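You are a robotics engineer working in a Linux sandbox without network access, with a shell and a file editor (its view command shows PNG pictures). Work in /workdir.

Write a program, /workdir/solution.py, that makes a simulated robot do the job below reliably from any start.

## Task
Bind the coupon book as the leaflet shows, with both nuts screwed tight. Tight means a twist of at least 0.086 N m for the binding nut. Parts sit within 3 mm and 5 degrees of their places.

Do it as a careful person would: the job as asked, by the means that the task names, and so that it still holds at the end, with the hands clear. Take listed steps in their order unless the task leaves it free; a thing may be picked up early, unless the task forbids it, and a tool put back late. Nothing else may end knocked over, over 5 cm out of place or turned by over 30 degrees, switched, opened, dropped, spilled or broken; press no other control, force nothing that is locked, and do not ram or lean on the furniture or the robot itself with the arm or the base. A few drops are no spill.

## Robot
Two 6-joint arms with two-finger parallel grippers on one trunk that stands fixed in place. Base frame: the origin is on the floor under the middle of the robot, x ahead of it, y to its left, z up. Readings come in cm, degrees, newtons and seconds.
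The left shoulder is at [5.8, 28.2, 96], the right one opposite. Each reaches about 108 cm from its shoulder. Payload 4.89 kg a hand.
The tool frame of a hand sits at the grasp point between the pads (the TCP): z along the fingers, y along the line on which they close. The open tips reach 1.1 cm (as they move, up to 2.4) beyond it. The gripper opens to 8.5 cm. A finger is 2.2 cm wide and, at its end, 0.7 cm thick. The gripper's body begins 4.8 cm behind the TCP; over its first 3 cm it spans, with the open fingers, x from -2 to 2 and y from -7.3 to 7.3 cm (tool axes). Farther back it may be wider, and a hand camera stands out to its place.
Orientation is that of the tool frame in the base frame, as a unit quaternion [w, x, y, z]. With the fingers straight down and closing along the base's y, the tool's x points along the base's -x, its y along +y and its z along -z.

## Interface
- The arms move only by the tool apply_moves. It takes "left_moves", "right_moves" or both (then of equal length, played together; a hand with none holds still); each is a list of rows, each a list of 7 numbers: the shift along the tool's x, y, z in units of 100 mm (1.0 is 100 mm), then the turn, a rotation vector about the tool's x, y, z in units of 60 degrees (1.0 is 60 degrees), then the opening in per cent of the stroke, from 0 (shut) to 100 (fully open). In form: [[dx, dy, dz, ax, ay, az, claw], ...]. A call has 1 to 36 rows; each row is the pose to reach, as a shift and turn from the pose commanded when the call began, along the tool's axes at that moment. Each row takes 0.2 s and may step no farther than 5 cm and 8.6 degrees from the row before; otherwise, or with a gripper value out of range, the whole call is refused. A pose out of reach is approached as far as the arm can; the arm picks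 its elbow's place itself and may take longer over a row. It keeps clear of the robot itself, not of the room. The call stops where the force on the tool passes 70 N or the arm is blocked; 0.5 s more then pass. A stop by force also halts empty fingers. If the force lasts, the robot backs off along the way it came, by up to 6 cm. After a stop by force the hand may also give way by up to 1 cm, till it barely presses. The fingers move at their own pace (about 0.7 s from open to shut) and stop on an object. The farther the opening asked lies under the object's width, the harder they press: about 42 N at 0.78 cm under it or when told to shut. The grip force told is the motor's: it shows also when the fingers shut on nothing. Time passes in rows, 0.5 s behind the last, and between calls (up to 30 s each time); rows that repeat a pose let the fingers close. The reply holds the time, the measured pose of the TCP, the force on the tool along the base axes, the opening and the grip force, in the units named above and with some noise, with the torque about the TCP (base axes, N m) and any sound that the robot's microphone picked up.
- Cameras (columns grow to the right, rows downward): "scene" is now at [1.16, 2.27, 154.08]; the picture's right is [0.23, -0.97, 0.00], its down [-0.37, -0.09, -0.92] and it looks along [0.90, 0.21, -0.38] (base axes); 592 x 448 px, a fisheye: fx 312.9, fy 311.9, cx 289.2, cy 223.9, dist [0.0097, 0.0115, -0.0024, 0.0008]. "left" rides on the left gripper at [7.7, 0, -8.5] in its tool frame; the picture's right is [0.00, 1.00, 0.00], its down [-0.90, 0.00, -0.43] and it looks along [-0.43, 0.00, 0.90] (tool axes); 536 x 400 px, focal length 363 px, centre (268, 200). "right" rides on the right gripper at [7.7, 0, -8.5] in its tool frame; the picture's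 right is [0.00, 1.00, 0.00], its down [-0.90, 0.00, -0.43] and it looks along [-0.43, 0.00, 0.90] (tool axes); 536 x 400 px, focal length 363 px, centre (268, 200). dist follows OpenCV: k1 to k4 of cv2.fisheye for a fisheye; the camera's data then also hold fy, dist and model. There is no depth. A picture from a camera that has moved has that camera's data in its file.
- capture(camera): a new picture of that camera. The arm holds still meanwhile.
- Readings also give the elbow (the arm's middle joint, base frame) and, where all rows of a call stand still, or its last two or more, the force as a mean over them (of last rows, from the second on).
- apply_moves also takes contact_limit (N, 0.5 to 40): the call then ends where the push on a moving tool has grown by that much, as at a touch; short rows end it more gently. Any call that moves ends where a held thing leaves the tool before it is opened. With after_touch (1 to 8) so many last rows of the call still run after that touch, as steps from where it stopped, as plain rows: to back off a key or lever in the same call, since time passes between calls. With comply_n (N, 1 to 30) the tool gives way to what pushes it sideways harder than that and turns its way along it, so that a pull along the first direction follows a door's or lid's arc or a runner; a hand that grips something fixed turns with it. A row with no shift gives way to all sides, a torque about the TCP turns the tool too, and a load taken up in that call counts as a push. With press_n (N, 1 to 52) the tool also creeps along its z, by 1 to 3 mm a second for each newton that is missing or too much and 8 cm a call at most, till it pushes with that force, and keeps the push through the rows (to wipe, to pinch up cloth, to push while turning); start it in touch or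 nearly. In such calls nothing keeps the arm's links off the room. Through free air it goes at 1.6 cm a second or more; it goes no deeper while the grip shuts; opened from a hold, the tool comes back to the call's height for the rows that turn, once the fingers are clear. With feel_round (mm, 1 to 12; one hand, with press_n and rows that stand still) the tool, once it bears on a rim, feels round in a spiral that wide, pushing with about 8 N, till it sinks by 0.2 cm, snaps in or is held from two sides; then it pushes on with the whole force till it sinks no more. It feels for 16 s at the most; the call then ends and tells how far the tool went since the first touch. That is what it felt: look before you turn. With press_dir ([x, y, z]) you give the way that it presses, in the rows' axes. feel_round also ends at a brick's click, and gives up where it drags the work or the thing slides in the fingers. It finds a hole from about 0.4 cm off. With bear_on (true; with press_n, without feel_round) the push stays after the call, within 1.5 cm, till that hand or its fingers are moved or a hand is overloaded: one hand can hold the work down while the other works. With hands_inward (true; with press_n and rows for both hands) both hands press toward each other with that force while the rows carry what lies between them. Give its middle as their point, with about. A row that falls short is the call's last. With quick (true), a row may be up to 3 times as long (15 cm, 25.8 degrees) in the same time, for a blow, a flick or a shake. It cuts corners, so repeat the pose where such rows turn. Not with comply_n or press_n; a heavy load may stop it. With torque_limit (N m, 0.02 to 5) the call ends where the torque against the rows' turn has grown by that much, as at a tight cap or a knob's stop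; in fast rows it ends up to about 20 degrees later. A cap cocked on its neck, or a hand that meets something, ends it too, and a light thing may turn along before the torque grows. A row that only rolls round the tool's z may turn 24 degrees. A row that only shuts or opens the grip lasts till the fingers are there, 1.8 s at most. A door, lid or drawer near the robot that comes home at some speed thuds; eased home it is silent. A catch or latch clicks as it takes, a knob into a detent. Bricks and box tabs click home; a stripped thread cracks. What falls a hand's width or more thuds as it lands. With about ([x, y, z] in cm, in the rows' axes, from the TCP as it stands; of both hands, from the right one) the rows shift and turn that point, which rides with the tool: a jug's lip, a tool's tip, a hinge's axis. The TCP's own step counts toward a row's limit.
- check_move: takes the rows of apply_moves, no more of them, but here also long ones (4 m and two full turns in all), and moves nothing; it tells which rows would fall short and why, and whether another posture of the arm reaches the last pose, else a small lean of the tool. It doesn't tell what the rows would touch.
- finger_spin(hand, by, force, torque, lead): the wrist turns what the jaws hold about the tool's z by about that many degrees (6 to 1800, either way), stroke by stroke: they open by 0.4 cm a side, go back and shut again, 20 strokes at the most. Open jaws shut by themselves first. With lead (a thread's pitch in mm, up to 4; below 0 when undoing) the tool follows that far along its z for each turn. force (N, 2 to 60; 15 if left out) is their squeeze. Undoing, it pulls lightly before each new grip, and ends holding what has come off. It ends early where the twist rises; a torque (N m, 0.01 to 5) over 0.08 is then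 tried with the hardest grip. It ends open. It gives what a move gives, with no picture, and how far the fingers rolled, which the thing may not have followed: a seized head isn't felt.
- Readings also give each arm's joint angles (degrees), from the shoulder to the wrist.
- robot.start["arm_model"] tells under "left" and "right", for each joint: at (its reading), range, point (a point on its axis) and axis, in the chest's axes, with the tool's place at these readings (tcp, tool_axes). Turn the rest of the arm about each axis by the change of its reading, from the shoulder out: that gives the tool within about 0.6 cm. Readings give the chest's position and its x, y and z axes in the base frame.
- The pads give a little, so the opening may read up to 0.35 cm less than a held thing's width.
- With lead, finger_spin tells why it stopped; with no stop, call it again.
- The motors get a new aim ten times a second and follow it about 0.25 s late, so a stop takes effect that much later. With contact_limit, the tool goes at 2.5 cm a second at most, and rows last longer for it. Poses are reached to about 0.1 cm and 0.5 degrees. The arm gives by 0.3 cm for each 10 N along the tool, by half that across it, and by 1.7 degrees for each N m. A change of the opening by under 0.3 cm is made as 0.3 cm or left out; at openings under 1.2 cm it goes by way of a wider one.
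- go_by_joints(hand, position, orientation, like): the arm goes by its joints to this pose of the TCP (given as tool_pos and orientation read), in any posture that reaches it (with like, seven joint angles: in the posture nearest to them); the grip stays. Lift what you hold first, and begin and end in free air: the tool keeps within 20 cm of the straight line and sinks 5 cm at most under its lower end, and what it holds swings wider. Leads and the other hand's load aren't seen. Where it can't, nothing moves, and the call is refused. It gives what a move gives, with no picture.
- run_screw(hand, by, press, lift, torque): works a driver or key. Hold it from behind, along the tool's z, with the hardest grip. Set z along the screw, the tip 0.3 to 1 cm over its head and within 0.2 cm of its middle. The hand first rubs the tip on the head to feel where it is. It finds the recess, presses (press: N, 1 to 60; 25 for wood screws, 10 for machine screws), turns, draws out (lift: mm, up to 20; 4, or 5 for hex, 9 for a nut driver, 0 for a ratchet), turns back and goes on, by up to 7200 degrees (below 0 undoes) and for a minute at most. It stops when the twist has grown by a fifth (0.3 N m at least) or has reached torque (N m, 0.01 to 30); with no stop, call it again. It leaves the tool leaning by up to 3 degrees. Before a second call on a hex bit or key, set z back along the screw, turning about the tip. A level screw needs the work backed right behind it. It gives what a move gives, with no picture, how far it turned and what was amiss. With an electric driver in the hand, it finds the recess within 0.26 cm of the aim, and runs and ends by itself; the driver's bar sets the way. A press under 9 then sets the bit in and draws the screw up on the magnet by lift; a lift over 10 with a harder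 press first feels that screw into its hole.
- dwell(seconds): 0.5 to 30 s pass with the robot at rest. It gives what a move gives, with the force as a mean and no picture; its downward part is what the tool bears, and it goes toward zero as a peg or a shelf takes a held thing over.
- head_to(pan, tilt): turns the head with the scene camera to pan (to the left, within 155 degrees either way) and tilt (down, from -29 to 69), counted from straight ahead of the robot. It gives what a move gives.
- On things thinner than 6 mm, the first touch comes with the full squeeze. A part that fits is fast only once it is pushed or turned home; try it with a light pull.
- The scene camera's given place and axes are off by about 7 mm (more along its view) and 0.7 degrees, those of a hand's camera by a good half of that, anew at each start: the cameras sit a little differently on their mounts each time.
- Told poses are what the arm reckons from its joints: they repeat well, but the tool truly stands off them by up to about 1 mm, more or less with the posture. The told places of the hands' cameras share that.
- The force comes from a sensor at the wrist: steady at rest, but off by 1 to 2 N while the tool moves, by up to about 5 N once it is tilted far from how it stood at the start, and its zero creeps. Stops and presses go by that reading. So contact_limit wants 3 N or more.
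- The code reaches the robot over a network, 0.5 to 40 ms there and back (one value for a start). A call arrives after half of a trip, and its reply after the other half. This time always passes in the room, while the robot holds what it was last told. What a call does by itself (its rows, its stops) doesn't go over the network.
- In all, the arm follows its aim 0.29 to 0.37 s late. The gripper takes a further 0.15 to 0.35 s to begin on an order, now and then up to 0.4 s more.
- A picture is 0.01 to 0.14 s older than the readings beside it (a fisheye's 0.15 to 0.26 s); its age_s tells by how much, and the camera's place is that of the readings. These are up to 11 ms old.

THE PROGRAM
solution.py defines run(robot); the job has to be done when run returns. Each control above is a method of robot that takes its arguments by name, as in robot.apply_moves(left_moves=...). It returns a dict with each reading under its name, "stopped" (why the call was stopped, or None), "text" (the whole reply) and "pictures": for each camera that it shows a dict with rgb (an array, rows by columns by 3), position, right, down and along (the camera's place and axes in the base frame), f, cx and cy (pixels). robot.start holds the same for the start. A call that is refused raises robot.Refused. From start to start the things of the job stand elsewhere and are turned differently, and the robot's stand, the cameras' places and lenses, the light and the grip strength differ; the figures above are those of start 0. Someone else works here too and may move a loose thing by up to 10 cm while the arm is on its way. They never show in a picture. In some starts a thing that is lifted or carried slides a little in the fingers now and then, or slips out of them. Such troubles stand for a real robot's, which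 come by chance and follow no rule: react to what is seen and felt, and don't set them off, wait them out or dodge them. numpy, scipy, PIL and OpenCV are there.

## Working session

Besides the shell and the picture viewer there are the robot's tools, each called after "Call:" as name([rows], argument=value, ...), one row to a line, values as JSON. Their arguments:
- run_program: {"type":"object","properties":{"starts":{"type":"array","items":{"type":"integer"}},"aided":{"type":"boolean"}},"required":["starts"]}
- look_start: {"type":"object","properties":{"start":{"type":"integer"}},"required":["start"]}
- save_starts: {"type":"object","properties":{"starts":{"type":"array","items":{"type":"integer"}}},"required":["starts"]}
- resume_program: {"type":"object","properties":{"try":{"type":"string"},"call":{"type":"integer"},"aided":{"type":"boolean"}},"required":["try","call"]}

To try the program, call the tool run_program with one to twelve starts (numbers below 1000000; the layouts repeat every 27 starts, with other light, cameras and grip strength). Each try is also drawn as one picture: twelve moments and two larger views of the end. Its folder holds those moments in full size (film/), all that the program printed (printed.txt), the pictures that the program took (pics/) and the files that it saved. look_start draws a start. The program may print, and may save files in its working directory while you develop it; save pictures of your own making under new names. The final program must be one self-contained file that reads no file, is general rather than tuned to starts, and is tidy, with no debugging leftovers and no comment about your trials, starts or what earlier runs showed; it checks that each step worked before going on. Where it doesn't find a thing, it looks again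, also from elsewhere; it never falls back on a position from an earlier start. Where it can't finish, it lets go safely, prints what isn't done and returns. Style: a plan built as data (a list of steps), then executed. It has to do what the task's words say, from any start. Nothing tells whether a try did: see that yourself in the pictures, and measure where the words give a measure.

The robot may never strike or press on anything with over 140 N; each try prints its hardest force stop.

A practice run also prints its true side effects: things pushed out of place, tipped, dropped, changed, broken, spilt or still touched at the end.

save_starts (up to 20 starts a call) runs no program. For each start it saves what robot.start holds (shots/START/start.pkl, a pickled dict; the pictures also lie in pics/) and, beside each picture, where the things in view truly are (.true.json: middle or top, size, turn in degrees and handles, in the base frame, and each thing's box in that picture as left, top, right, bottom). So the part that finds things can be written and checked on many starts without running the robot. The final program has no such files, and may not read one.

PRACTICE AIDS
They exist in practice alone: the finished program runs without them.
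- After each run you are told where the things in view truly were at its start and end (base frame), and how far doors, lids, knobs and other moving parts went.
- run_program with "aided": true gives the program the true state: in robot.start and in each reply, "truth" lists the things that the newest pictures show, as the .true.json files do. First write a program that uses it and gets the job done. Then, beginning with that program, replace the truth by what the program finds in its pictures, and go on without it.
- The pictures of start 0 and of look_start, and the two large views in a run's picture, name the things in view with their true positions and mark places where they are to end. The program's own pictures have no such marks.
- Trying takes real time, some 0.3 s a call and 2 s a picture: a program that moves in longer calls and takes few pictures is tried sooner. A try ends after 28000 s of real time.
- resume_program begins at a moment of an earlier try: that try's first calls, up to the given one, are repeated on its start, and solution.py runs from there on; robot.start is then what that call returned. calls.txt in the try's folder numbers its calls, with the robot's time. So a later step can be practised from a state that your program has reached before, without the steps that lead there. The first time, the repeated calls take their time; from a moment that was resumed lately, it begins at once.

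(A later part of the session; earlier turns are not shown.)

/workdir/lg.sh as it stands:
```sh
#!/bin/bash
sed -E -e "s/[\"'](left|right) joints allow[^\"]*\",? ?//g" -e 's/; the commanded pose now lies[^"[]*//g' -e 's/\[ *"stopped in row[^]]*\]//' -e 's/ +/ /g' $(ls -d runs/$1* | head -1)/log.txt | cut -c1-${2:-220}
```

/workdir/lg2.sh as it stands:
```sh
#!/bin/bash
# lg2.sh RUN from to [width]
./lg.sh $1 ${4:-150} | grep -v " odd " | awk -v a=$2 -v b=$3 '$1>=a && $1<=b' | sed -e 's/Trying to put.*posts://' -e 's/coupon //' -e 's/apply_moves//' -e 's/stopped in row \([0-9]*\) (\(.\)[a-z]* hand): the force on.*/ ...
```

```bash
cd /workdir; echo 16; ./lg2.sh 031_start16 200 240 | head -30; echo 23; ./lg2.sh 031_start23 405 470 | grep -v hole_seen | head -50; echo 26; ./lg2.sh 031_start26 170 260 | grep -v hole_seen | head -60
```

```text
16
201 close_on [ 0.03 -0.03 0.04] 1.59 26.7 [0.3 2. 0.1]
203 see_load [ 1.33 -0. 2.32] [ 92.84 -32.66 80.01 -0.06 -1.79 13.21] 1.59 26.8 [ 0. 2.3 -1.1]
206 DROP binding bar 1 19 22 [ 86.04 -21.55 83.54 -0.82 -0.16 -127.88]
206 PRINT  the binding bar slipped out of the fingers.
211 is_seated binding bar False [ 90.73 -14.74 74.85 -0. 0. 0.04]
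213 measure_book True [ 90.75 -14.81 74.82 -0. -0. -0.23] set()
213 is_seated binding bar False [ 90.75 -14.81 74.82 -0. -0. -0.23]
215 see_plate binding bar True [ 85.88 -21.49 76.7 8.01 -8.98 -128.31]
215 way_clear binding bar [-1.5 -1.5 0. ] [ 85.88 -21.49 76.7 8.01 -8.98 -128.31]
217 reply  347.8 r touch row 10
221 see_plate binding bar False [ 84.38 -22.99 76.7 8.01 -8.98 -128.31]
239 PRINT  the binding bar is not in sight.
23
405 see_nut True left [85.72 -0.03 77.44] [ 0. -0. 1.]
405 nut_height 0.04829961718068887
405 PRINT A nut is tight, with a twist of 0.210 N m.
405 FOOL [-1.3 6.4 0. ]
405 STEP screw the second nut tight 706.1
405 choose_post 1 right
412 see_nut True right [ 97.07 -13.22 75.13] [0. 0. 1.]
412 straight_grip right None
412 righting_grip right [ 96.32 -13.22 77.2 ] [ 0. -20. 0.] -20.000140348601345
414 find_cap [-0. -0.03 0. ]
417 close_on [-0.02 0.01 0.06] 1.89 21.3 [-0.4 -0.4 3.2]
421 reply  737.2 r touch row 9
430 see_nut True right [ 90.73 -15.85 75.13] [-0. 0. 1.]
430 straight_grip right (array([ 90.73, -15.85, 77.38]), array([0., 0., 0.]))
432 find_cap [-0. -0.01 0. ]
435 close_on [-0. -0. -0.02] 1.89 21.4 [ 0.3 -0.6 0.3]
439 nut_slide -0.06883209320312864
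439 measure_book False [ 84.41 1.39 74.79 -0. 0. -13.8 ] {0}
441 nut_slide -0.05493511073441182
441 measure_book False [ 84.41 1.39 74.79 -0. 0. -13.8 ] {0}
441 PRINT Trying to screw the second nut tight: the post is not where it was.
445 DROP binding nut 3 7 21 [ 83.94 -10.98 81.11 6.11 10.87 -60.67]
450 find_cap [0.06 0.04 0. ]
450 find_cap None
450 measure_book True [85.74 -4.97 74.79 -0. 0. -0.47] {0}
450 choose_post 1 right
452 see_nut False right [ 84.17 -11.38 74.49] [0. 0. 1.]
26
175 see_nut True right [82.9 -6.26 75.2 ] [-0. 0. 1.]
175 straight_grip right (array([82.9 , -6.26, 77.45]), array([0., 0., 0.]))
177 find_cap [ 0.03 -0.01 0. ]
180 close_on [-0. 0.04 -0.02] 1.89 17.4 [0.3 0.1 0.3]
184 nut_slide 0.29050643482978866
187 DROP binding nut 2 1 4 [ 88.53 -14.37 81.95 15.49 15.82 -89.02]
187 PRINT Trying to screw the first nut tight: the binding nut slipped out of the fingers.
192 find_cap None
192 measure_book True [90.77 -4.71 74.87 0. -0. 0.23] set()
192 choose_post 1 right
198 see_nut True right [ 88.52 -13.61 75.23] [-0. 0. 1.]
198 straight_grip right None
198 PRINT Trying to screw the first nut tight: no hand can get at the nut.
203 find_cap None
203 measure_book True [90.79 -4.72 74.87 0. -0. 0.25] set()
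203 choose_post 1 right
209 see_nut True right [ 91.21 -14.97 75.21] [-0. 0. 1.]
209 straight_grip right (array([ 91.21, -14.97, 77.46]), array([-45., 0., 0.]))
211 find_cap [0.01 0.02 0. ]
214 close_on [-0.02 -0.03 0.01] 1.81 17.6 [0.3 0.2 0.3]
218 nut_slide -0.0001541057152950505
218 find_cap None
218 measure_book True [90.75 -4.75 74.86 0. -0. 0.2 ] set()
221 DROP binding nut 2 4 22 [ 90.73 -13.78 81.54 13.75 10.56 -17.19]
221 PRINT Trying to screw the first nut tight: the binding nut slipped out of the fingers.
226 find_cap None
226 measure_book True [90.75 -4.71 74.87 0. -0. 0.25] set()
226 choose_post 1 right
232 see_nut False right [ 90.61 -13.21 74.56] [0. 0. 1.]
240 see_nut False right [ 90.65 -13.3 75.16] [0. 0. 1.]
```

```bash
cd /workdir; grep -H "FOOL\|way_clear\|drag_clear" runs/031*/log.txt | sed -e 's/runs.031_//' -e 's/.log.txt//' -e 's/ \+/ /g' | cut -c1-140; grep -h "heard" runs/031*/log.txt | grep -o "heard[^']*" | sort | uniq -c
```

```text
start0:83 FOOL [-1.2 -6.65 0. ]
start0:251 way_clear binding bar [-1.5 -1.5 0. ] [ 86.11 -32.88 75.57 -1.47 4.23 28.66]
start0:271 drag_clear binding bar [ 86.12 -32.85 75.46 0.86 -4.08 28.66]
start11:79 FOOL [ 2.48 -6.24 0. ]
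start16:62 way_clear blue coupon [-6. 3. 0.] [ 88.42 -16.88 75.03 0.26 -0.21 -0.55]
start16:83 drag_clear blue coupon [ 87.22 -16.24 75.17 0.36 -5.26 -0.54]
start16:215 way_clear binding bar [-1.5 -1.5 0. ] [ 85.88 -21.49 76.7 8.01 -8.98 -128.31]
start17:102 FOOL [-1.03 5.57 0. ]
start17:182 FOOL [-0.48 -5.67 0. ]
start17:379 FOOL [ 4.98 -0.05 0. ]
start21:65 FOOL [-7.26 4.95 0. ]
start21:88 way_clear green coupon [3. 3. 0.] [ 66.56 -18.67 75.74 -0.73 -14.74 -5.66]
start21:108 drag_clear green coupon [ 66.65 -18.6 75.75 -0.85 -14.86 -5.58]
start21:173 way_clear pink coupon [-1.5 -1.5 0. ] [ 75.3 -23.06 75.49 0.46 -9.31 0.23]
start21:193 drag_clear pink coupon [ 75.27 -23.08 75.52 0.41 -9.44 0.16]
start21:411 FOOL [5.14 6.79 0. ]
start22:169 way_clear pink coupon [-9. 0. 0.] [ 80.31 -19.86 77.35 0.12 -26.16 1.6 ]
start22:192 drag_clear pink coupon [ 80.33 -19.88 77.31 -0.49 -23.58 1.49]
start22:408 FOOL [ 5.34 -5.44 0. ]
start22:534 FOOL [-3.2 -5.84 0. ]
start23:109 way_clear yellow coupon [-6. 0. 0.] [82.41 -2.78 75.63 -0.95 -9.86 -1.63]
start23:129 drag_clear yellow coupon [ 82.25 -2.81 75.66 -1.01 -11.56 -1.97]
start23:217 FOOL [4.25 3.79 0. ]
start23:405 FOOL [-1.3 6.4 0. ]
start26:121 FOOL [-5.96 -1.98 0. ]
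start6:102 FOOL [ 0.9 -4.49 0. ]
start6:194 way_clear front cover [-4.5 0. 0. ] [ 80.91 2.75 75.98 -0.08 -16.73 -0.61]
start6:213 drag_clear front cover [ 80.94 2.71 75.98 0.25 -15.44 -0.63]
start6:270 way_clear binding bar [-6. 0. 0.] [83.32 -1.45 76.87 0.19 -1.17 -0.47]
start6:453 FOOL [0.45 8.59 0. ]
start8:121 FOOL [ 6.53 -3.17 0. ]
start8:210 way_clear pink coupon [-1.5 -1.5 0. ] [ 81.35 -15.41 75.57 1.32 -9.45 0.37]
start8:230 drag_clear pink coupon [ 81.34 -15.43 75.56 1.25 -9.14 0.44]
      1 heard: thud
```

```bash
cd /workdir && ls && wc -l src/*.py && cat build.sh && cat src/a_base.py
```

```text
__pycache__
build.sh
cal4.npy
cam.py
colstat.py
dev.py
dims.py
kin.py
lg.sh
lg2.sh
lib0.py
log.py
mont.py
pic.py
pics
rb.py
resume.sh
rs.py
runs
shots
solution.py
src
src_v29
st.py
start0
t1.py
t10.py
t11.py
t12.py
t2.py
t3.py
t4.py
t5.py
t6.py
t7.py
t8.py
t9.py
tab.py
v
x1.py
x10.py
x2.py
x3.py
x4.py
x5.py
x6.py
x7.py
x8.py
x9.py
  242 src/a_base.py
  455 src/b_vision.py
  356 src/c_bench.py
  300 src/d_stack.py
  337 src/e_nuts.py
   55 src/z_plan.py
 1745 total
#!/bin/bash
cd /workdir; cat src/*.py "$@" > solution.py; python3 -m py_compile solution.py
"""Bind the coupon book: stack the leaves on the posts, add the bar, screw both nuts tight.

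Lengths are in cm, angles in degrees, poses are 4 x 4 matrices in the base frame.
"""
from contextlib import suppress
from dataclasses import dataclass
from itertools import combinations, product

import cv2
import numpy as np
from scipy.ndimage import map_coordinates
from scipy.optimize import least_squares
from scipy.spatial import ConvexHull
from scipy.spatial.transform import Rotation


class Trouble(Exception):
    """A step did not work out."""


# ---------------------------------------------------------------- geometry

UP = np.array([0.0, 0.0, 1.0])


def shift(x=0.0, y=0.0, z=0.0):
    pose = np.eye(4)
    pose[:3, 3] = x, y, z
    return pose


def turn(x=0.0, y=0.0, z=0.0):
    pose = np.eye(4)
    pose[:3, :3] = Rotation.from_rotvec([x, y, z], degrees=True).as_matrix()
    return pose


def from_six(six):
    return shift(*six[:3]) @ turn(*six[3:])


def to_six(pose):
    return np.r_[pose[:3, 3], Rotation.from_matrix(pose[:3, :3]).as_rotvec(degrees=True)]


def inverse(pose):
    return np.linalg.inv(pose)


def carry(pose, points):
    return np.asarray(points, float) @ pose[:3, :3].T + pose[:3, 3]


def placed(pose, position):
    """The same orientation at another position."""
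    return shift(*(position - pose[:3, 3])) @ pose


def unit(vectors):
    return vectors / np.maximum(np.linalg.norm(vectors, axis=-1, keepdims=True), 1e-9)


def angle_between(a, b):
    return np.degrees(np.arccos(np.clip(unit(a) @ unit(b), -1, 1)))


def swing(a, b):
    """The least turn that takes direction a to direction b."""
    return turn(*unit(np.cross(a, b)) * angle_between(a, b))


def yaw_of(pose):
    return np.degrees(np.arctan2(pose[1, 0], pose[0, 0]))


def slope_of(pose):
    return angle_between(pose[:3, 2], UP)


def levelled(pose, z):
    return shift(pose[0, 3], pose[1, 3], z) @ turn(z=yaw_of(pose))


def box_points(xs, ys, zs):
    return np.array(list(product(xs, ys, zs)), float)


def circle(count):
    angles = np.arange(count) * 2 * np.pi / count
    return np.column_stack([np.cos(angles), np.sin(angles), 0 * angles])


# ---------------------------------------------------------------- the arms

DOWN = turn(y=180)
STROKE = 8.55
FULL_STRETCH = 81.0
WRIST_LENGTH = 24.2
GIVE = 0.03


def tool_turn(yaw, tilt=0.0, roll=0.0):
    """Fingers down and the camera on the side opposite to yaw; tilt leans the wrist away from the camera."""
    return turn(z=yaw) @ turn(roll, tilt) @ DOWN


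def tool_angles(pose):
    lean = swing(-UP, pose[:3, 2])
    yaw = yaw_of(inverse(lean) @ pose @ DOWN)
    roll, tilt = to_six(turn(z=-yaw) @ lean @ turn(z=yaw))[3:5]
    return np.array([yaw, tilt, roll])


def tip_reach(opening):
    """How far the finger tips stand out beyond the TCP: they swing on links of 5.7 cm."""
    sine = 0.643 - (8.5 - opening) / 11.4
    return 1.13 + 5.7 * (np.sqrt(1 - sine ** 2) - 0.766)


def finger_points(opening):
    """Points on the finger whose pad lies on the +y side of the tool."""
    pad, tip = opening / 2, tip_reach(opening)
    across = np.linspace(-1.1, 1.1, 5)
    return np.vstack([box_points(across, (pad, pad + 0.7), (tip, tip - 0.6, tip - 1.2)),
                      box_points(across, (pad, pad + 1.3), (tip - 1.8, tip - 2.7)),
                      box_points((-1.5, 1.5), (pad, pad + 2.2), (tip - 3.7,)),
                      box_points((-2.0, 2.0), (pad, pad + 3.1), (-4.8,))])


def hand_points(opening):
    finger = finger_points(opening)
    body = box_points((-3.8, 0, 3.8), (-6.0, 0, 6.0), (-7.8, -14.0))
    camera = box_points((6.0, 10.0), (-2.5, 2.5), (-7.3, -11.0))
    return np.vstack([finger, finger * [1, -1, 1], body, camera])


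class Arm:
    """One arm, moved by poses in the base frame."""

    def __init__(self, robot, name):
        self.robot, self.name = robot, name
        self.side = 1 if name == "left" else -1
        self.shoulder = np.add(robot.start["arm_model"][name]["point"][0], robot.start["chest position"])
        self.note(robot.start)
        self.aim = self.pose
        self.asked = STROKE
        self.eye = inverse(self.pose) @ told_pose(robot.start["pictures"][name])
        self.mount, self.calibrated = np.eye(4), False
        self.load = None

    def note(self, reply):
        w, x, y, z = reply[self.name + "_orientation"]
        self.pose = shift(*reply[self.name + "_tool_pos"])
        self.pose[:3, :3] = Rotation.from_quat([x, y, z, w]).as_matrix()
        self.opening = reply[self.name + "_grip_width"]
        self.squeeze = reply[self.name + "_grasp_force"]
        self.force = np.array(reply[self.name + "_wrist_force"])
        self.moment = np.array(reply[self.name + "_moment"])
        self.reply = reply

    def stretch(self, pose):
        """The span of upper arm and forearm that a tool pose needs."""
        wrist = pose[:3, 3] - WRIST_LENGTH * pose[:3, 2] - self.shoulder
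        heading = np.arctan2(wrist[1], wrist[0]) + self.side * np.arcsin(13.3 / np.hypot(*wrist[:2]))
        across = np.array([-np.sin(heading), np.cos(heading), 0.0])
        span = wrist - 10.0 * unit(np.cross(pose[:3, 2], across))
        return np.linalg.norm(span - across * (span @ across))

    def reaches(self, pose, spare=0.0):
        return self.stretch(pose) <= FULL_STRETCH - spare and abs(tool_angles(pose)[0]) < 136

    def drawn_in(self, pose):
        """The pose itself, or the nearest one toward the shoulder that the arm can reach."""
        while self.stretch(pose) > FULL_STRETCH + 0.4:
            pose = shift(*0.3 * unit((self.shoulder - pose[:3, 3]) * [1, 1, 0])) @ pose
        return pose

    def follow(self, poses, **options):
        """Run through poses in one call; True if something stopped the hand."""
        claw = float(np.clip(100 * self.asked / STROKE, 0, 100))
        rows = [(to_six(inverse(self.aim) @ pose) / [10, 10, 10, 60, 60, 60]).tolist() + [claw]
                for pose in poses]
        try:
            self.note(self.robot.apply_moves(**{self.name + "_moves": rows}, **options))
        except self.robot.Refused as refusal:
            self.aim = self.pose
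            raise Trouble(f"a move was refused: {refusal}") from refusal
        stopped = self.reply["stopped"] is not None
        off = to_six(inverse(poses[-1]) @ self.pose)
        unloaded = np.linalg.norm(self.force) < 3
        if options.get("press_n") and not stopped:
            self.aim = self.pose @ shift(z=GIVE * options["press_n"])
        elif stopped or np.linalg.norm(off[:3]) > (0.2 if unloaded else 1.0):
            self.aim = self.pose
        else:
            self.aim = poses[-1] @ from_six(off * 0.3 * unloaded)
        return stopped

    def line(self, start, goal, step):
        angles = tool_angles(start)
        way, turning = goal[:3, 3] - start[:3, 3], tool_angles(goal) - angles
        count = int(max(np.linalg.norm(way) / step, np.abs(turning).sum() / 7.5)) + 1
        return [self.drawn_in(shift(*start[:3, 3] + way * t) @ tool_turn(*angles + turning * t))
                for t in np.arange(1, count + 1) / count]

    def move(self, *goals, step=3.0, settle=2, **options):
        """Go along straight lines through the goals; True if something stopped the hand."""
        poses = []
        for goal in goals:
            start = poses[-1] if poses else self.aim
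            if goal is goals[-1] or not np.allclose(goal, start, atol=0.01):
                poses += self.line(start, goal, step)
        poses += poses[-1:] * settle
        for first in range(0, len(poses), 22):
            if self.follow(poses[first:first + 22], **options):
                return True
        return False

    def feel(self, goal, force=4.0, step=0.4):
        """Go gently to the goal; True if the hand touched something on the way."""
        return self.move(goal, step=step, contact_limit=force)

    def roll(self, by, step=20.0, settle=2, **options):
        """Turn about the fingers' axis, clockwise from behind; True if something stopped the hand."""
        angles = np.linspace(0, by, int(abs(by) / step) + 2)[1:].tolist() + [by] * settle
        return self.follow([self.aim @ turn(z=angle) for angle in angles], **options)

    def set_fingers(self, opening):
        self.asked = min(opening, STROKE)
        self.follow([self.aim] * 4)

    def holds(self):
        return self.opening > max(self.asked + 0.2, 1.0) and self.squeeze > 5

    def aimed(self, orientation, point, seen_at):
        """The tool pose with this orientation whose camera has the point at seen_at (right, down, along)."""
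        orientation = placed(orientation, np.zeros(3))
        return placed(orientation, point - carry(orientation @ self.eye @ self.mount, seen_at))

    def look(self):
        picture = self.robot.capture(camera=self.name)["pictures"][self.name]
        return View(picture, self.mount, self.pose, self.opening, self.load)
```

```bash
cd /workdir && cat src/b_vision.py
```

```text
# ---------------------------------------------------------------- pictures

BOARD_HUE = np.array([0.20, -0.26])


def told_pose(picture):
    pose = shift(*picture["position"])
    pose[:3, :3] = np.array([picture["right"], picture["down"], picture["along"]]).T
    return pose


def hue_of(rgb):
    """Red and blue against green, on a log scale: the same in light and shade."""
    logs = np.log(np.maximum(rgb, 0) + 6)
    return logs[..., ::2] - logs[..., 1:2]


class View:
    """A hand camera's picture, with the colour cast taken out and the hand's own fingers masked."""

    def __init__(self, picture, mount, tool, opening, load=None):
        self.told, self.tool = told_pose(picture), tool
        self.set_mount(mount)
        self.focal, self.centre = picture["f"], np.array([picture["cx"], picture["cy"]])
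        self.rgb = cv2.GaussianBlur(np.asarray(picture["rgb"], np.float32), (0, 0), 0.7)
        hue = hue_of(self.rgb)
        self.light = np.log(self.rgb + 6).mean(axis=2)
        brown = (np.abs(hue - BOARD_HUE).max(axis=2) < 0.15) & (self.light > 3.8)
        cast = np.median(hue[brown], axis=0) - BOARD_HUE if brown.mean() > 0.1 else 0.0
        self.hue = (hue - cast).astype(np.float32)
        self.free = np.zeros(self.light.shape, np.uint8)
        self.free[3:-3, 3:-3] = 1
        for side in (1, -1):
            self.blank(self.free, carry(tool, finger_points(opening) * [1, side, 1]))
        self.free_of_fingers = self.free.copy()
        self.held = load[0] if load else None
        if load:
            self.blank(self.free, carry(tool @ load[1], load[0].corners))

    def set_mount(self, mount):
        self.pose = self.told @ mount
        self.to_camera = inverse(self.pose)

    def project(self, points):
        seen = carry(self.to_camera, points)
        return seen[..., :2] / np.maximum(seen[..., 2:], 1.0) * self.focal + self.centre

    def scale_at(self, point):
        """Pixels to the cm."""
        return self.focal / max(carry(self.to_camera, point)[2], 1.0)

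    def on_plane(self, pixels, z):
        rays = np.insert((np.asarray(pixels, float) - self.centre) / self.focal, 2, 1.0, axis=-1)
        rays = rays @ self.pose[:3, :3].T
        return self.pose[:3, 3] + rays * (z - self.pose[2, 3]) / np.minimum(rays[..., 2:], -0.3)

    def blank(self, mask, points):
        hull = cv2.convexHull(np.round(self.project(points)).astype(np.int32))
        cv2.fillConvexPoly(mask, hull, 0)
        cv2.polylines(mask, [hull], True, 0, 9)

    def shows(self, pixels, thing=None):
        free = self.free_of_fingers if thing is self.held else self.free
        return sample(free, pixels, order=0) > 0

    def likeness(self, hue, spread=0.16):
        return np.exp(-((self.hue - np.float32(hue)) ** 2).sum(axis=2) / (2 * spread ** 2))

    def from_above(self, image, z, cell):
        """The image laid onto the level plane z; also the x and y of its first cell."""
        rows, columns = self.light.shape
        corners = self.on_plane([(0, 0), (columns, 0), (0, rows), (columns, rows)], z)[:, :2]
        low = np.maximum(corners.min(axis=0), self.pose[:2, 3] - 45)
        high = np.minimum(corners.max(axis=0), self.pose[:2, 3] + 45)
        x, y = np.meshgrid(np.arange(low[0], high[0], cell), np.arange(low[1], high[1], cell))
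        pixels = self.project(np.dstack([x, y, np.full_like(x, z)])).astype(np.float32)
        return cv2.remap(image.astype(np.float32), pixels, None, cv2.INTER_LINEAR), low


def sample(image, pixels, order=1):
    where = [pixels[..., 1], pixels[..., 0]]
    if image.ndim == 2:
        return map_coordinates(image, where, order=order)
    return np.stack([map_coordinates(image[..., k], where, order=order) for k in range(image.shape[2])], -1)


# ---------------------------------------------------------------- the parts

HOLES = np.array([[0.0, 5.0, 0.0], [0.0, -5.0, 0.0]])
HOLE_RADIUS = 0.3
POST_RADIUS, POST_HEIGHT = 0.25, 2.5
TIPS = HOLES + POST_HEIGHT * UP


class Plate:
    """A flat part. Its frame lies on its top face, midway between the holes, with x toward the spine."""

    def __init__(self, name, hue, spine, fore, half, thick, tab=None, punched=True):
        self.name, self.hue, self.thick, self.tab, self.punched = name, hue, thick, tab, punched
        self.spine, self.fore, self.half = spine, fore, half
        outline = [(-fore, -half), (spine, -half), (spine, half), (-fore, half)]
        if tab is not None:
            outline += [(-fore, tab + 1.5), (-fore - 0.8, tab + 1.5), (-fore - 0.8, tab - 1.5), (-fore, tab - 1.5)]
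        self.outline = np.insert(np.array(outline), 2, 0.0, axis=1)
        self.corners = np.vstack([self.outline, self.outline - thick * UP])
        self.middle = np.array([(spine - fore) / 2, 0.0, -thick / 2])
        points, normals = [], []
        for a, b in zip(self.outline, np.roll(self.outline, -1, axis=0)):
            length = np.linalg.norm(b - a)
            for along in np.linspace(0.3, length - 0.3, int(length / 0.4)):
                points.append(a + unit(b - a) * along)
                normals.append(np.cross(unit(b - a), UP))
        self.on_hole = np.arange(len(points) + 32 * punched) >= len(points)
        for hole, outward in product(HOLES[:2 * punched], circle(16)):
            points.append(hole + HOLE_RADIUS * outward)
            normals.append(-outward)
        self.points, self.normals = np.array(points), np.array(normals)

    def fore_at(self, y):
        return self.fore + (0.8 if self.tab is not None and abs(y - self.tab) < 2.6 else 0.0)

    def likeness(self, view):
        return view.likeness(self.hue)

    def contour(self, eye, reach):
        """Edge points and their outward directions; a side that faces the eye blurs its edge."""
        facing = (unit(eye - self.points) * self.normals).sum(axis=1)
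        use = ((reach > 0.2) | (facing * self.thick < 0.025)) & ((reach < 0.35) | ~self.on_hole)
        return self.points[use], self.normals[use], np.cross(UP, self.normals[use])

    def template(self, yaw, cell):
        """+1 on the part, -1 round it and in its holes, as seen from above."""
        size = int(9.5 / cell)
        x, y = np.meshgrid(*[np.arange(-size, size + 1) * cell] * 2)
        local = carry(turn(z=-yaw), np.dstack([x, y, 0 * x]))
        inside = np.zeros(x.shape, np.uint8)
        corners = np.round((carry(turn(z=yaw), self.outline)[:, :2] / cell + size) * 16).astype(np.int32)
        cv2.fillPoly(inside, [corners], 1, shift=4)
        band = cv2.dilate(inside, np.ones((5, 5), np.uint8)) - inside
        weights = inside / inside.sum() - band / band.sum()
        in_hole = np.hypot(local[..., 0], np.abs(local[..., 1]) - HOLES[0, 1]) < HOLE_RADIUS
        weights[in_hole] -= 0.15 / in_hole.sum()
        return weights.astype(np.float32)

    def guesses(self, view, z, cell=0.25):
        """The places on the level plane z that look most like the part."""
        likeness = self.likeness(view) * view.free
        if likeness.sum() < 500:
            return []
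        image, corner = view.from_above(likeness - 0.3 * view.free, z, cell)
        yaws = np.arange(0, 360, 5)
        scores = np.array([cv2.filter2D(image, -1, self.template(yaw, cell), borderType=cv2.BORDER_CONSTANT)
                           for yaw in yaws])
        found = []
        while len(found) < 4 and scores.max() > 0.35:
            k, row, column = np.unravel_index(scores.argmax(), scores.shape)
            found.append(shift(*corner + cell * np.array([column, row]), z) @ turn(z=yaws[k]))
            alike = np.abs((yaws - yaws[k] + 180) % 360 - 180) < 90
            scores[alike, max(row - 20, 0):row + 20, max(column - 20, 0):column + 20] = 0
        return found


class Bar(Plate):
    """The bar has the hue of board and table; it is told by its two dark holes."""

    def likeness(self, view):
        return view.likeness(self.hue, 0.12) * (view.light > 3.7)

    def guesses(self, view, z, cell=0.08):
        light, corner = view.from_above(view.light, z, cell)
        wood, _ = view.from_above(self.likeness(view) * view.free, z, cell)
        ring = np.zeros((17, 17), np.uint8)
        cv2.circle(ring, (8, 8), 7, 1)
        depth = cv2.erode(light, ring) - cv2.blur(light, (3, 3))
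        dark = (depth > 0.25) & (cv2.filter2D(wood, -1, ring / ring.sum()) > 0.6)
        centres = cv2.connectedComponentsWithStats(dark.astype(np.uint8))[3][1:] * cell + corner
        return [shift(*(a + b) / 2, z) @ turn(z=np.degrees(np.arctan2(*(b - a)[::-1])) - 90)
                for a, b in combinations(centres, 2) if abs(np.linalg.norm(b - a) - 10) < 0.5]


class Bound(Plate):
    """The bar on the front cover, in the bar's frame, with those edges of both that no nut can hide."""

    def __init__(self, bar, cover):
        super().__init__("book", cover.hue, -bar.fore, cover.fore, cover.half, cover.thick, punched=False)
        self.bar = bar
        self.strip = Plate("book", cover.hue, -bar.fore, cover.fore, cover.half, cover.thick, punched=False)
        of_cover = self.points[:, 0] < -bar.fore - 0.6
        of_bar = np.abs(np.abs(bar.points[:, 1]) - HOLES[0, 1]) > 1.5
        self.points = np.vstack([self.points[of_cover] - bar.thick * UP, bar.points[of_bar]])
        self.normals = np.vstack([self.normals[of_cover], bar.normals[of_bar]])
        self.on_hole = np.zeros(len(self.points), bool)

    def likeness(self, view):
        return np.maximum(self.strip.likeness(view), self.bar.likeness(view))

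    def guesses(self, view, z, cell=0.25):
        return [shift(z=self.bar.thick) @ guess for guess in self.strip.guesses(view, z - self.bar.thick, cell)]


PURPLE = (0.21, 0.67)
BACK = Plate("back cover", PURPLE, 0.9, 4.9, 7.6, 0.3, punched=False)
BLUE = Plate("blue coupon", (-0.36, 0.31), 0.8, 4.1, 7.4, 0.2, tab=-5.4)
GREEN = Plate("green coupon", (-0.46, -0.43), 0.8, 4.1, 7.4, 0.2, tab=-1.8)
YELLOW = Plate("yellow coupon", (0.09, -0.85), 0.8, 4.1, 7.4, 0.2, tab=1.8)
PINK = Plate("pink coupon", (0.38, 0.19), 0.8, 4.1, 7.4, 0.2, tab=5.4)
FRONT = Plate("front cover", PURPLE, 0.9, 4.2, 7.6, 0.3)
BAR = Bar("binding bar", (0.18, -0.28), 0.8, 0.8, 7.4, 0.9)
BOUND = Bound(BAR, FRONT)
HEARTS = np.array([[-2.45, 5.5, 0.0], [-2.45, -5.5, 0.0]])
BOARD = Plate("work board", BOARD_HUE, 15.5, 15.5, 35.0, 0.6, punched=False)
LAYERS = [BACK, BLUE, GREEN, YELLOW, PINK, FRONT, BAR]


def seat_of(plate):
    """The plate's place in the finished book, in the back cover's frame."""
    return shift(z=sum(layer.thick for layer in LAYERS[1:LAYERS.index(plate) + 1]))


# ---------------------------------------------------------------- fitting the parts to pictures

@dataclass
class Edges:
    """Points of a part (in its own frame) and the edges that one picture has for them."""
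    view: View
    points: np.ndarray
    pixels: np.ndarray
    across: np.ndarray
    sought: int

    def misses(self, pose):
        return ((self.view.project(carry(pose, self.points)) - self.pixels) * self.across).sum(axis=1)


def trace(thing, view, pose, reach):
    """Look across each expected edge, up to reach, for a sharp change that has the thing's colour inside."""
    points, normals, tangents = thing.contour(carry(inverse(pose), view.pose[:3, 3]), reach)
    pixels, outward, onward = (view.project(carry(pose, points + 0.01 * way)) for way in (0, normals, tangents))
    across = unit(onward - pixels)[:, ::-1] * [1, -1]
    across *= np.sign(((outward - pixels) * across).sum(axis=1))[:, None]
    shown = view.shows(pixels, thing)
    points, pixels, across = points[shown], pixels[shown], across[shown]
    image, likeness = view.rgb, thing.likeness(view)
    span = max(reach * view.scale_at(pose[:3, 3]), 2.5)
    steps = np.arange(-span - 0.5, span + 0.6, 0.5)
    lines = pixels[:, None] + steps[:, None] * across[:, None]
    change = sample(image, lines + 0.5 * across[:, None]) - sample(image, lines - 0.5 * across[:, None])
    slope = np.linalg.norm(change, axis=-1)
    inner = sample(likeness, lines - 2.5 * across[:, None])
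    score = slope * np.minimum(inner * 2, 1) * np.exp(-0.5 * (steps / span) ** 2)
    peak = (slope[:, 1:-1] >= slope[:, :-2]) & (slope[:, 1:-1] > slope[:, 2:])
    score = score[:, 1:-1] * peak
    row, best = np.arange(len(points)), score.argmax(axis=1)
    before, top, after = (slope[row, best + k] for k in range(3))
    fine = 0.25 * (before - after) / np.minimum(before - 2 * top + after, -1e-6)
    found = pixels + (steps[best + 1] + fine)[:, None] * across
    good = score[row, best] > 4.0
    return Edges(view, points[good], found[good], across[good], len(points))


@dataclass
class Fit:
    pose: np.ndarray
    edges: list

    @property
    def matched(self):
        return sum(int((np.abs(e.misses(self.pose)) < 0.9).sum()) for e in self.edges)

    @property
    def quality(self):
        """The share of the edges in view that lie where the pose puts them."""
        return self.matched / max(sum(e.sought for e in self.edges), 40)


LYING = (5.0, 5.0, 0.1, 0.3, 0.3, 30.0)
ANYHOW = (5.0, 5.0, 1.0, 10.0, 10.0, 30.0)
CLOSE = (0.3, 0.15, 0.08)
WIDE = (0.9, 0.5) + CLOSE


def fit(thing, views, guess, doubt, reaches):
    """Move the guess till the thing's edges lie on those of the views; doubt is how far it may be off."""
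    six = np.zeros(6)
    for reach in reaches:
        edges = [trace(thing, view, guess @ from_six(six), reach) for view in views]

        def misses(trial):
            pose = guess @ from_six(trial)
            return np.concatenate([e.misses(pose) for e in edges])

        six = settle(misses, six, np.array(doubt), softness=0.4 + 4 * reach)
    return Fit(guess @ from_six(six), edges)


def settle(misses, start, doubt, softness):
    """Least squares that discounts stray edges and keeps the unknowns near zero as far as they are in doubt."""
    def residuals(trial):
        off = misses(trial)
        return np.r_[np.sign(off) * softness * np.sqrt(np.log1p((off / softness) ** 2)), 0.7 * trial / doubt]

    return least_squares(residuals, start, method="lm", max_nfev=12 * len(start), xtol=1e-4, ftol=1e-4).x


def best_fit(thing, views, guesses, doubt=ANYHOW, least=0.85):
    """The guess that fits best, or None if none fits well."""
    fits = []
    for guess, reaches in product(guesses, (CLOSE, WIDE)):
        found = fit(thing, views, guess, doubt, reaches)
        if found.quality >= least:
            fits.append(found)
            if found.quality > 0.95 and (guess is guesses[0] or found.matched > 0.8 * len(thing.points)):
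                break
    return max(fits, key=lambda found: found.matched * found.quality, default=None)


def find_disc(view, pose, radius, reach, bright):
    """The best match for an even disc in a contrasting rim, near the pose and in its plane: (middle, contrast)."""
    steps = np.linspace(-reach, reach, int(reach / 0.0075) + 1)
    centres = box_points(steps, steps, (0,))
    glow = np.sqrt(view.rgb[..., :2].mean(axis=2)) * (1 if bright else -1)
    core, inner, outer = (sample(glow, view.project(carry(pose, centres[:, None] + radius * share * circle(16))))
                          for share in (0.3, 0.7, 1.32))
    contrast = np.sort(inner - outer, axis=1)[:, :12].mean(axis=1) - np.hstack([core, inner]).std(axis=1)
    return carry(pose, centres[contrast.argmax()]), contrast.max()


def find_tip(view, point, reach=0.21):
    """The pixel of a post's flat, bright end near the point; None if there is none."""
    middle, contrast = find_disc(view, shift(*point), 0.17, reach, bright=True)
    whole = view.shows(view.project(middle + POST_RADIUS * circle(8)), view.held).all()
    return view.project(middle) if whole and contrast > 0.25 else None


def fit_posts(view, book, posts=(0, 1)):
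    """The back cover's pose, set right by the ends of these posts; None unless they all show."""
    if not posts:
        return book
    tips = TIPS[list(posts)]
    pixels = [find_tip(view, tip) for tip in carry(book, tips)]
    if any(pixel is None for pixel in pixels):
        return None

    def misses(six):
        return (view.project(carry(book @ from_six(six), tips)) - pixels).ravel()

    doubt = (2.0, 2.0, 0.1, 0.01, 0.01, 20.0) if len(pixels) == 2 else (2.0, 2.0, 0.01, 0.01, 0.01, 0.5)
    six = settle(misses, np.zeros(6), np.array(doubt), 5.0)
    return book @ from_six(six) if np.abs(misses(six)).max() < 1.0 else None


# ---------------------------------------------------------------- the nuts

NUT_RADIUS, NUT_HEIGHT = 0.95, 1.2
NUT_PROFILE = ((0.84, -0.6), (0.92, -0.52), (0.92, 0.0), (0.89, 0.46), (0.2, 0.6))


class Nut:
    """A cap nut. Its frame lies in its middle, with z toward the closed top."""
    name = "binding nut"
    corners = np.vstack([radius * circle(36) + height * UP for radius, height in NUT_PROFILE])

    def __init__(self, pose):
        self.pose = pose

    @property
    def middle(self):
        return self.pose[:3, 3]

    @property
    def upright(self):
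        return slope_of(self.pose) < 1


def seat_of_nut(post):
    """The place of a nut that is screwed down, in the back cover's frame."""
    return seat_of(BAR) @ shift(*HOLES[post] + NUT_HEIGHT / 2 * UP)


def brass(view):
    """+1 where the picture has the hue of brass, -1 elsewhere."""
    return np.clip((-0.5 - view.hue[..., 1]) / 0.08, -1, 1) - 2.0 * (view.hue[..., 0] < -0.15)


def brass_spots(view, z, others):
    """The middles of nut-sized brass patches, laid onto the level plane z; others are known yellow shapes."""
    patches = (brass(view) > 0) * view.free
    for points in others:
        view.blank(patches, points)
    patches = cv2.morphologyEx(patches, cv2.MORPH_OPEN, np.ones((3, 3)))
    _, _, stats, centres = cv2.connectedComponentsWithStats(patches)
    spots = view.on_plane(centres[1:], z)
    return [spot for spot, area in zip(spots, stats[1:, cv2.CC_STAT_AREA]) if 1.3 < area / view.scale_at(spot) ** 2 < 5.5]


def brass_outline(view, point):
    """Pixels on the outline of the brass patch that covers the point."""
    radii = np.arange(0.3, 1.8, 0.015) * view.scale_at(point)
    rays = view.project(point) + radii[:, None] * circle(36)[:, None, :2]
    ends = np.cumsum(sample(brass(view), rays), axis=1).argmax(axis=1)
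    pixels = rays[np.arange(36), ends]
    return pixels[(ends > 4) & (ends < len(radii) - 5) & view.shows(pixels, view.held)]


def outline_misses(view, pixels, pose):
    """How far, in cm, outline pixels lie outside the silhouette of a nut."""
    directions = circle(72)[:, :2].T
    extent = (view.project(carry(pose, Nut.corners)) @ directions).max(axis=0)
    return (pixels @ directions - extent).max(axis=1) / view.scale_at(pose[:3, 3])


def fit_nut(outlines, guess, doubt):
    """The pose that fits the outlines, given as (view, pixels), and its mean miss in cm."""
    def misses(trial):
        pose = guess @ from_six([*trial[:5], 0.0])
        return 25 * (np.concatenate([outline_misses(*outline, pose) for outline in outlines]) - trial[5])

    solved = np.zeros(6)
    for softness in (5.0, 1.0):
        solved = settle(misses, solved, np.array([*doubt, 0.02]), softness)
    return guess @ from_six([*solved[:5], 0.0]), np.minimum(np.abs(misses(solved)) / 25, 0.15).mean()


def find_cap(view, pose):
    """Where the middle of a nut shows that is expected at this pose; None if none shows there."""
    outline = brass_outline(view, pose[:3, 3])
    if len(outline) < 18:
        return None
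    found, miss = fit_nut([(view, outline)], pose, (1.0, 1.0, 1.0, 0.01, 0.01))
    seen = view.on_plane(view.project(found[:3, 3]), pose[2, 3])
    return seen if miss < 0.07 and np.linalg.norm(seen - pose[:3, 3]) < 0.5 else None


def shape_nut(outlines, middle):
    """The pose of a nut that may stand, lean or lie; None if the outlines are not those of a nut."""
    free = (1.0, 1.0, 1.0, 60.0, 60.0)
    leans = [turn()] + [turn(z=yaw) @ turn(y=slope) for slope in (45, 90) for yaw in range(0, 360, 90)]
    pose, miss = min((fit_nut(outlines, shift(*middle) @ lean, free) for lean in leans), key=lambda found: found[1])
    if miss > 0.06:
        return None
    ways = [fit_nut(outlines, pose @ turn(x=angle), free) for angle in (0, 180)]
    pose = min(ways, key=lambda way: way[1] - 0.02 * hole_seen(outlines, way[0]))[0]
    if not 13 < slope_of(pose) < 167:
        holed = max(hole_seen(outlines, way[0]) for way in ways)
        pose = fit_nut(outlines, shift(*pose[:3, 3]) @ turn(x=180 * holed), (1.0, 1.0, 1.0, 0.01, 0.01))[0]
    return pose


def hole_seen(outlines, pose):
    """Whether a picture that looks onto the nut's underside shows the dark hole in it."""
    under = pose @ shift(z=-NUT_HEIGHT / 2)
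    facing = [view for view, _ in outlines if angle_between(view.pose[:3, 3] - under[:3, 3], -under[:3, 2]) < 65]
    return bool(facing) and np.mean([find_disc(view, under, 0.27, 0.2, bright=False)[1] for view in facing]) > 0.5
```

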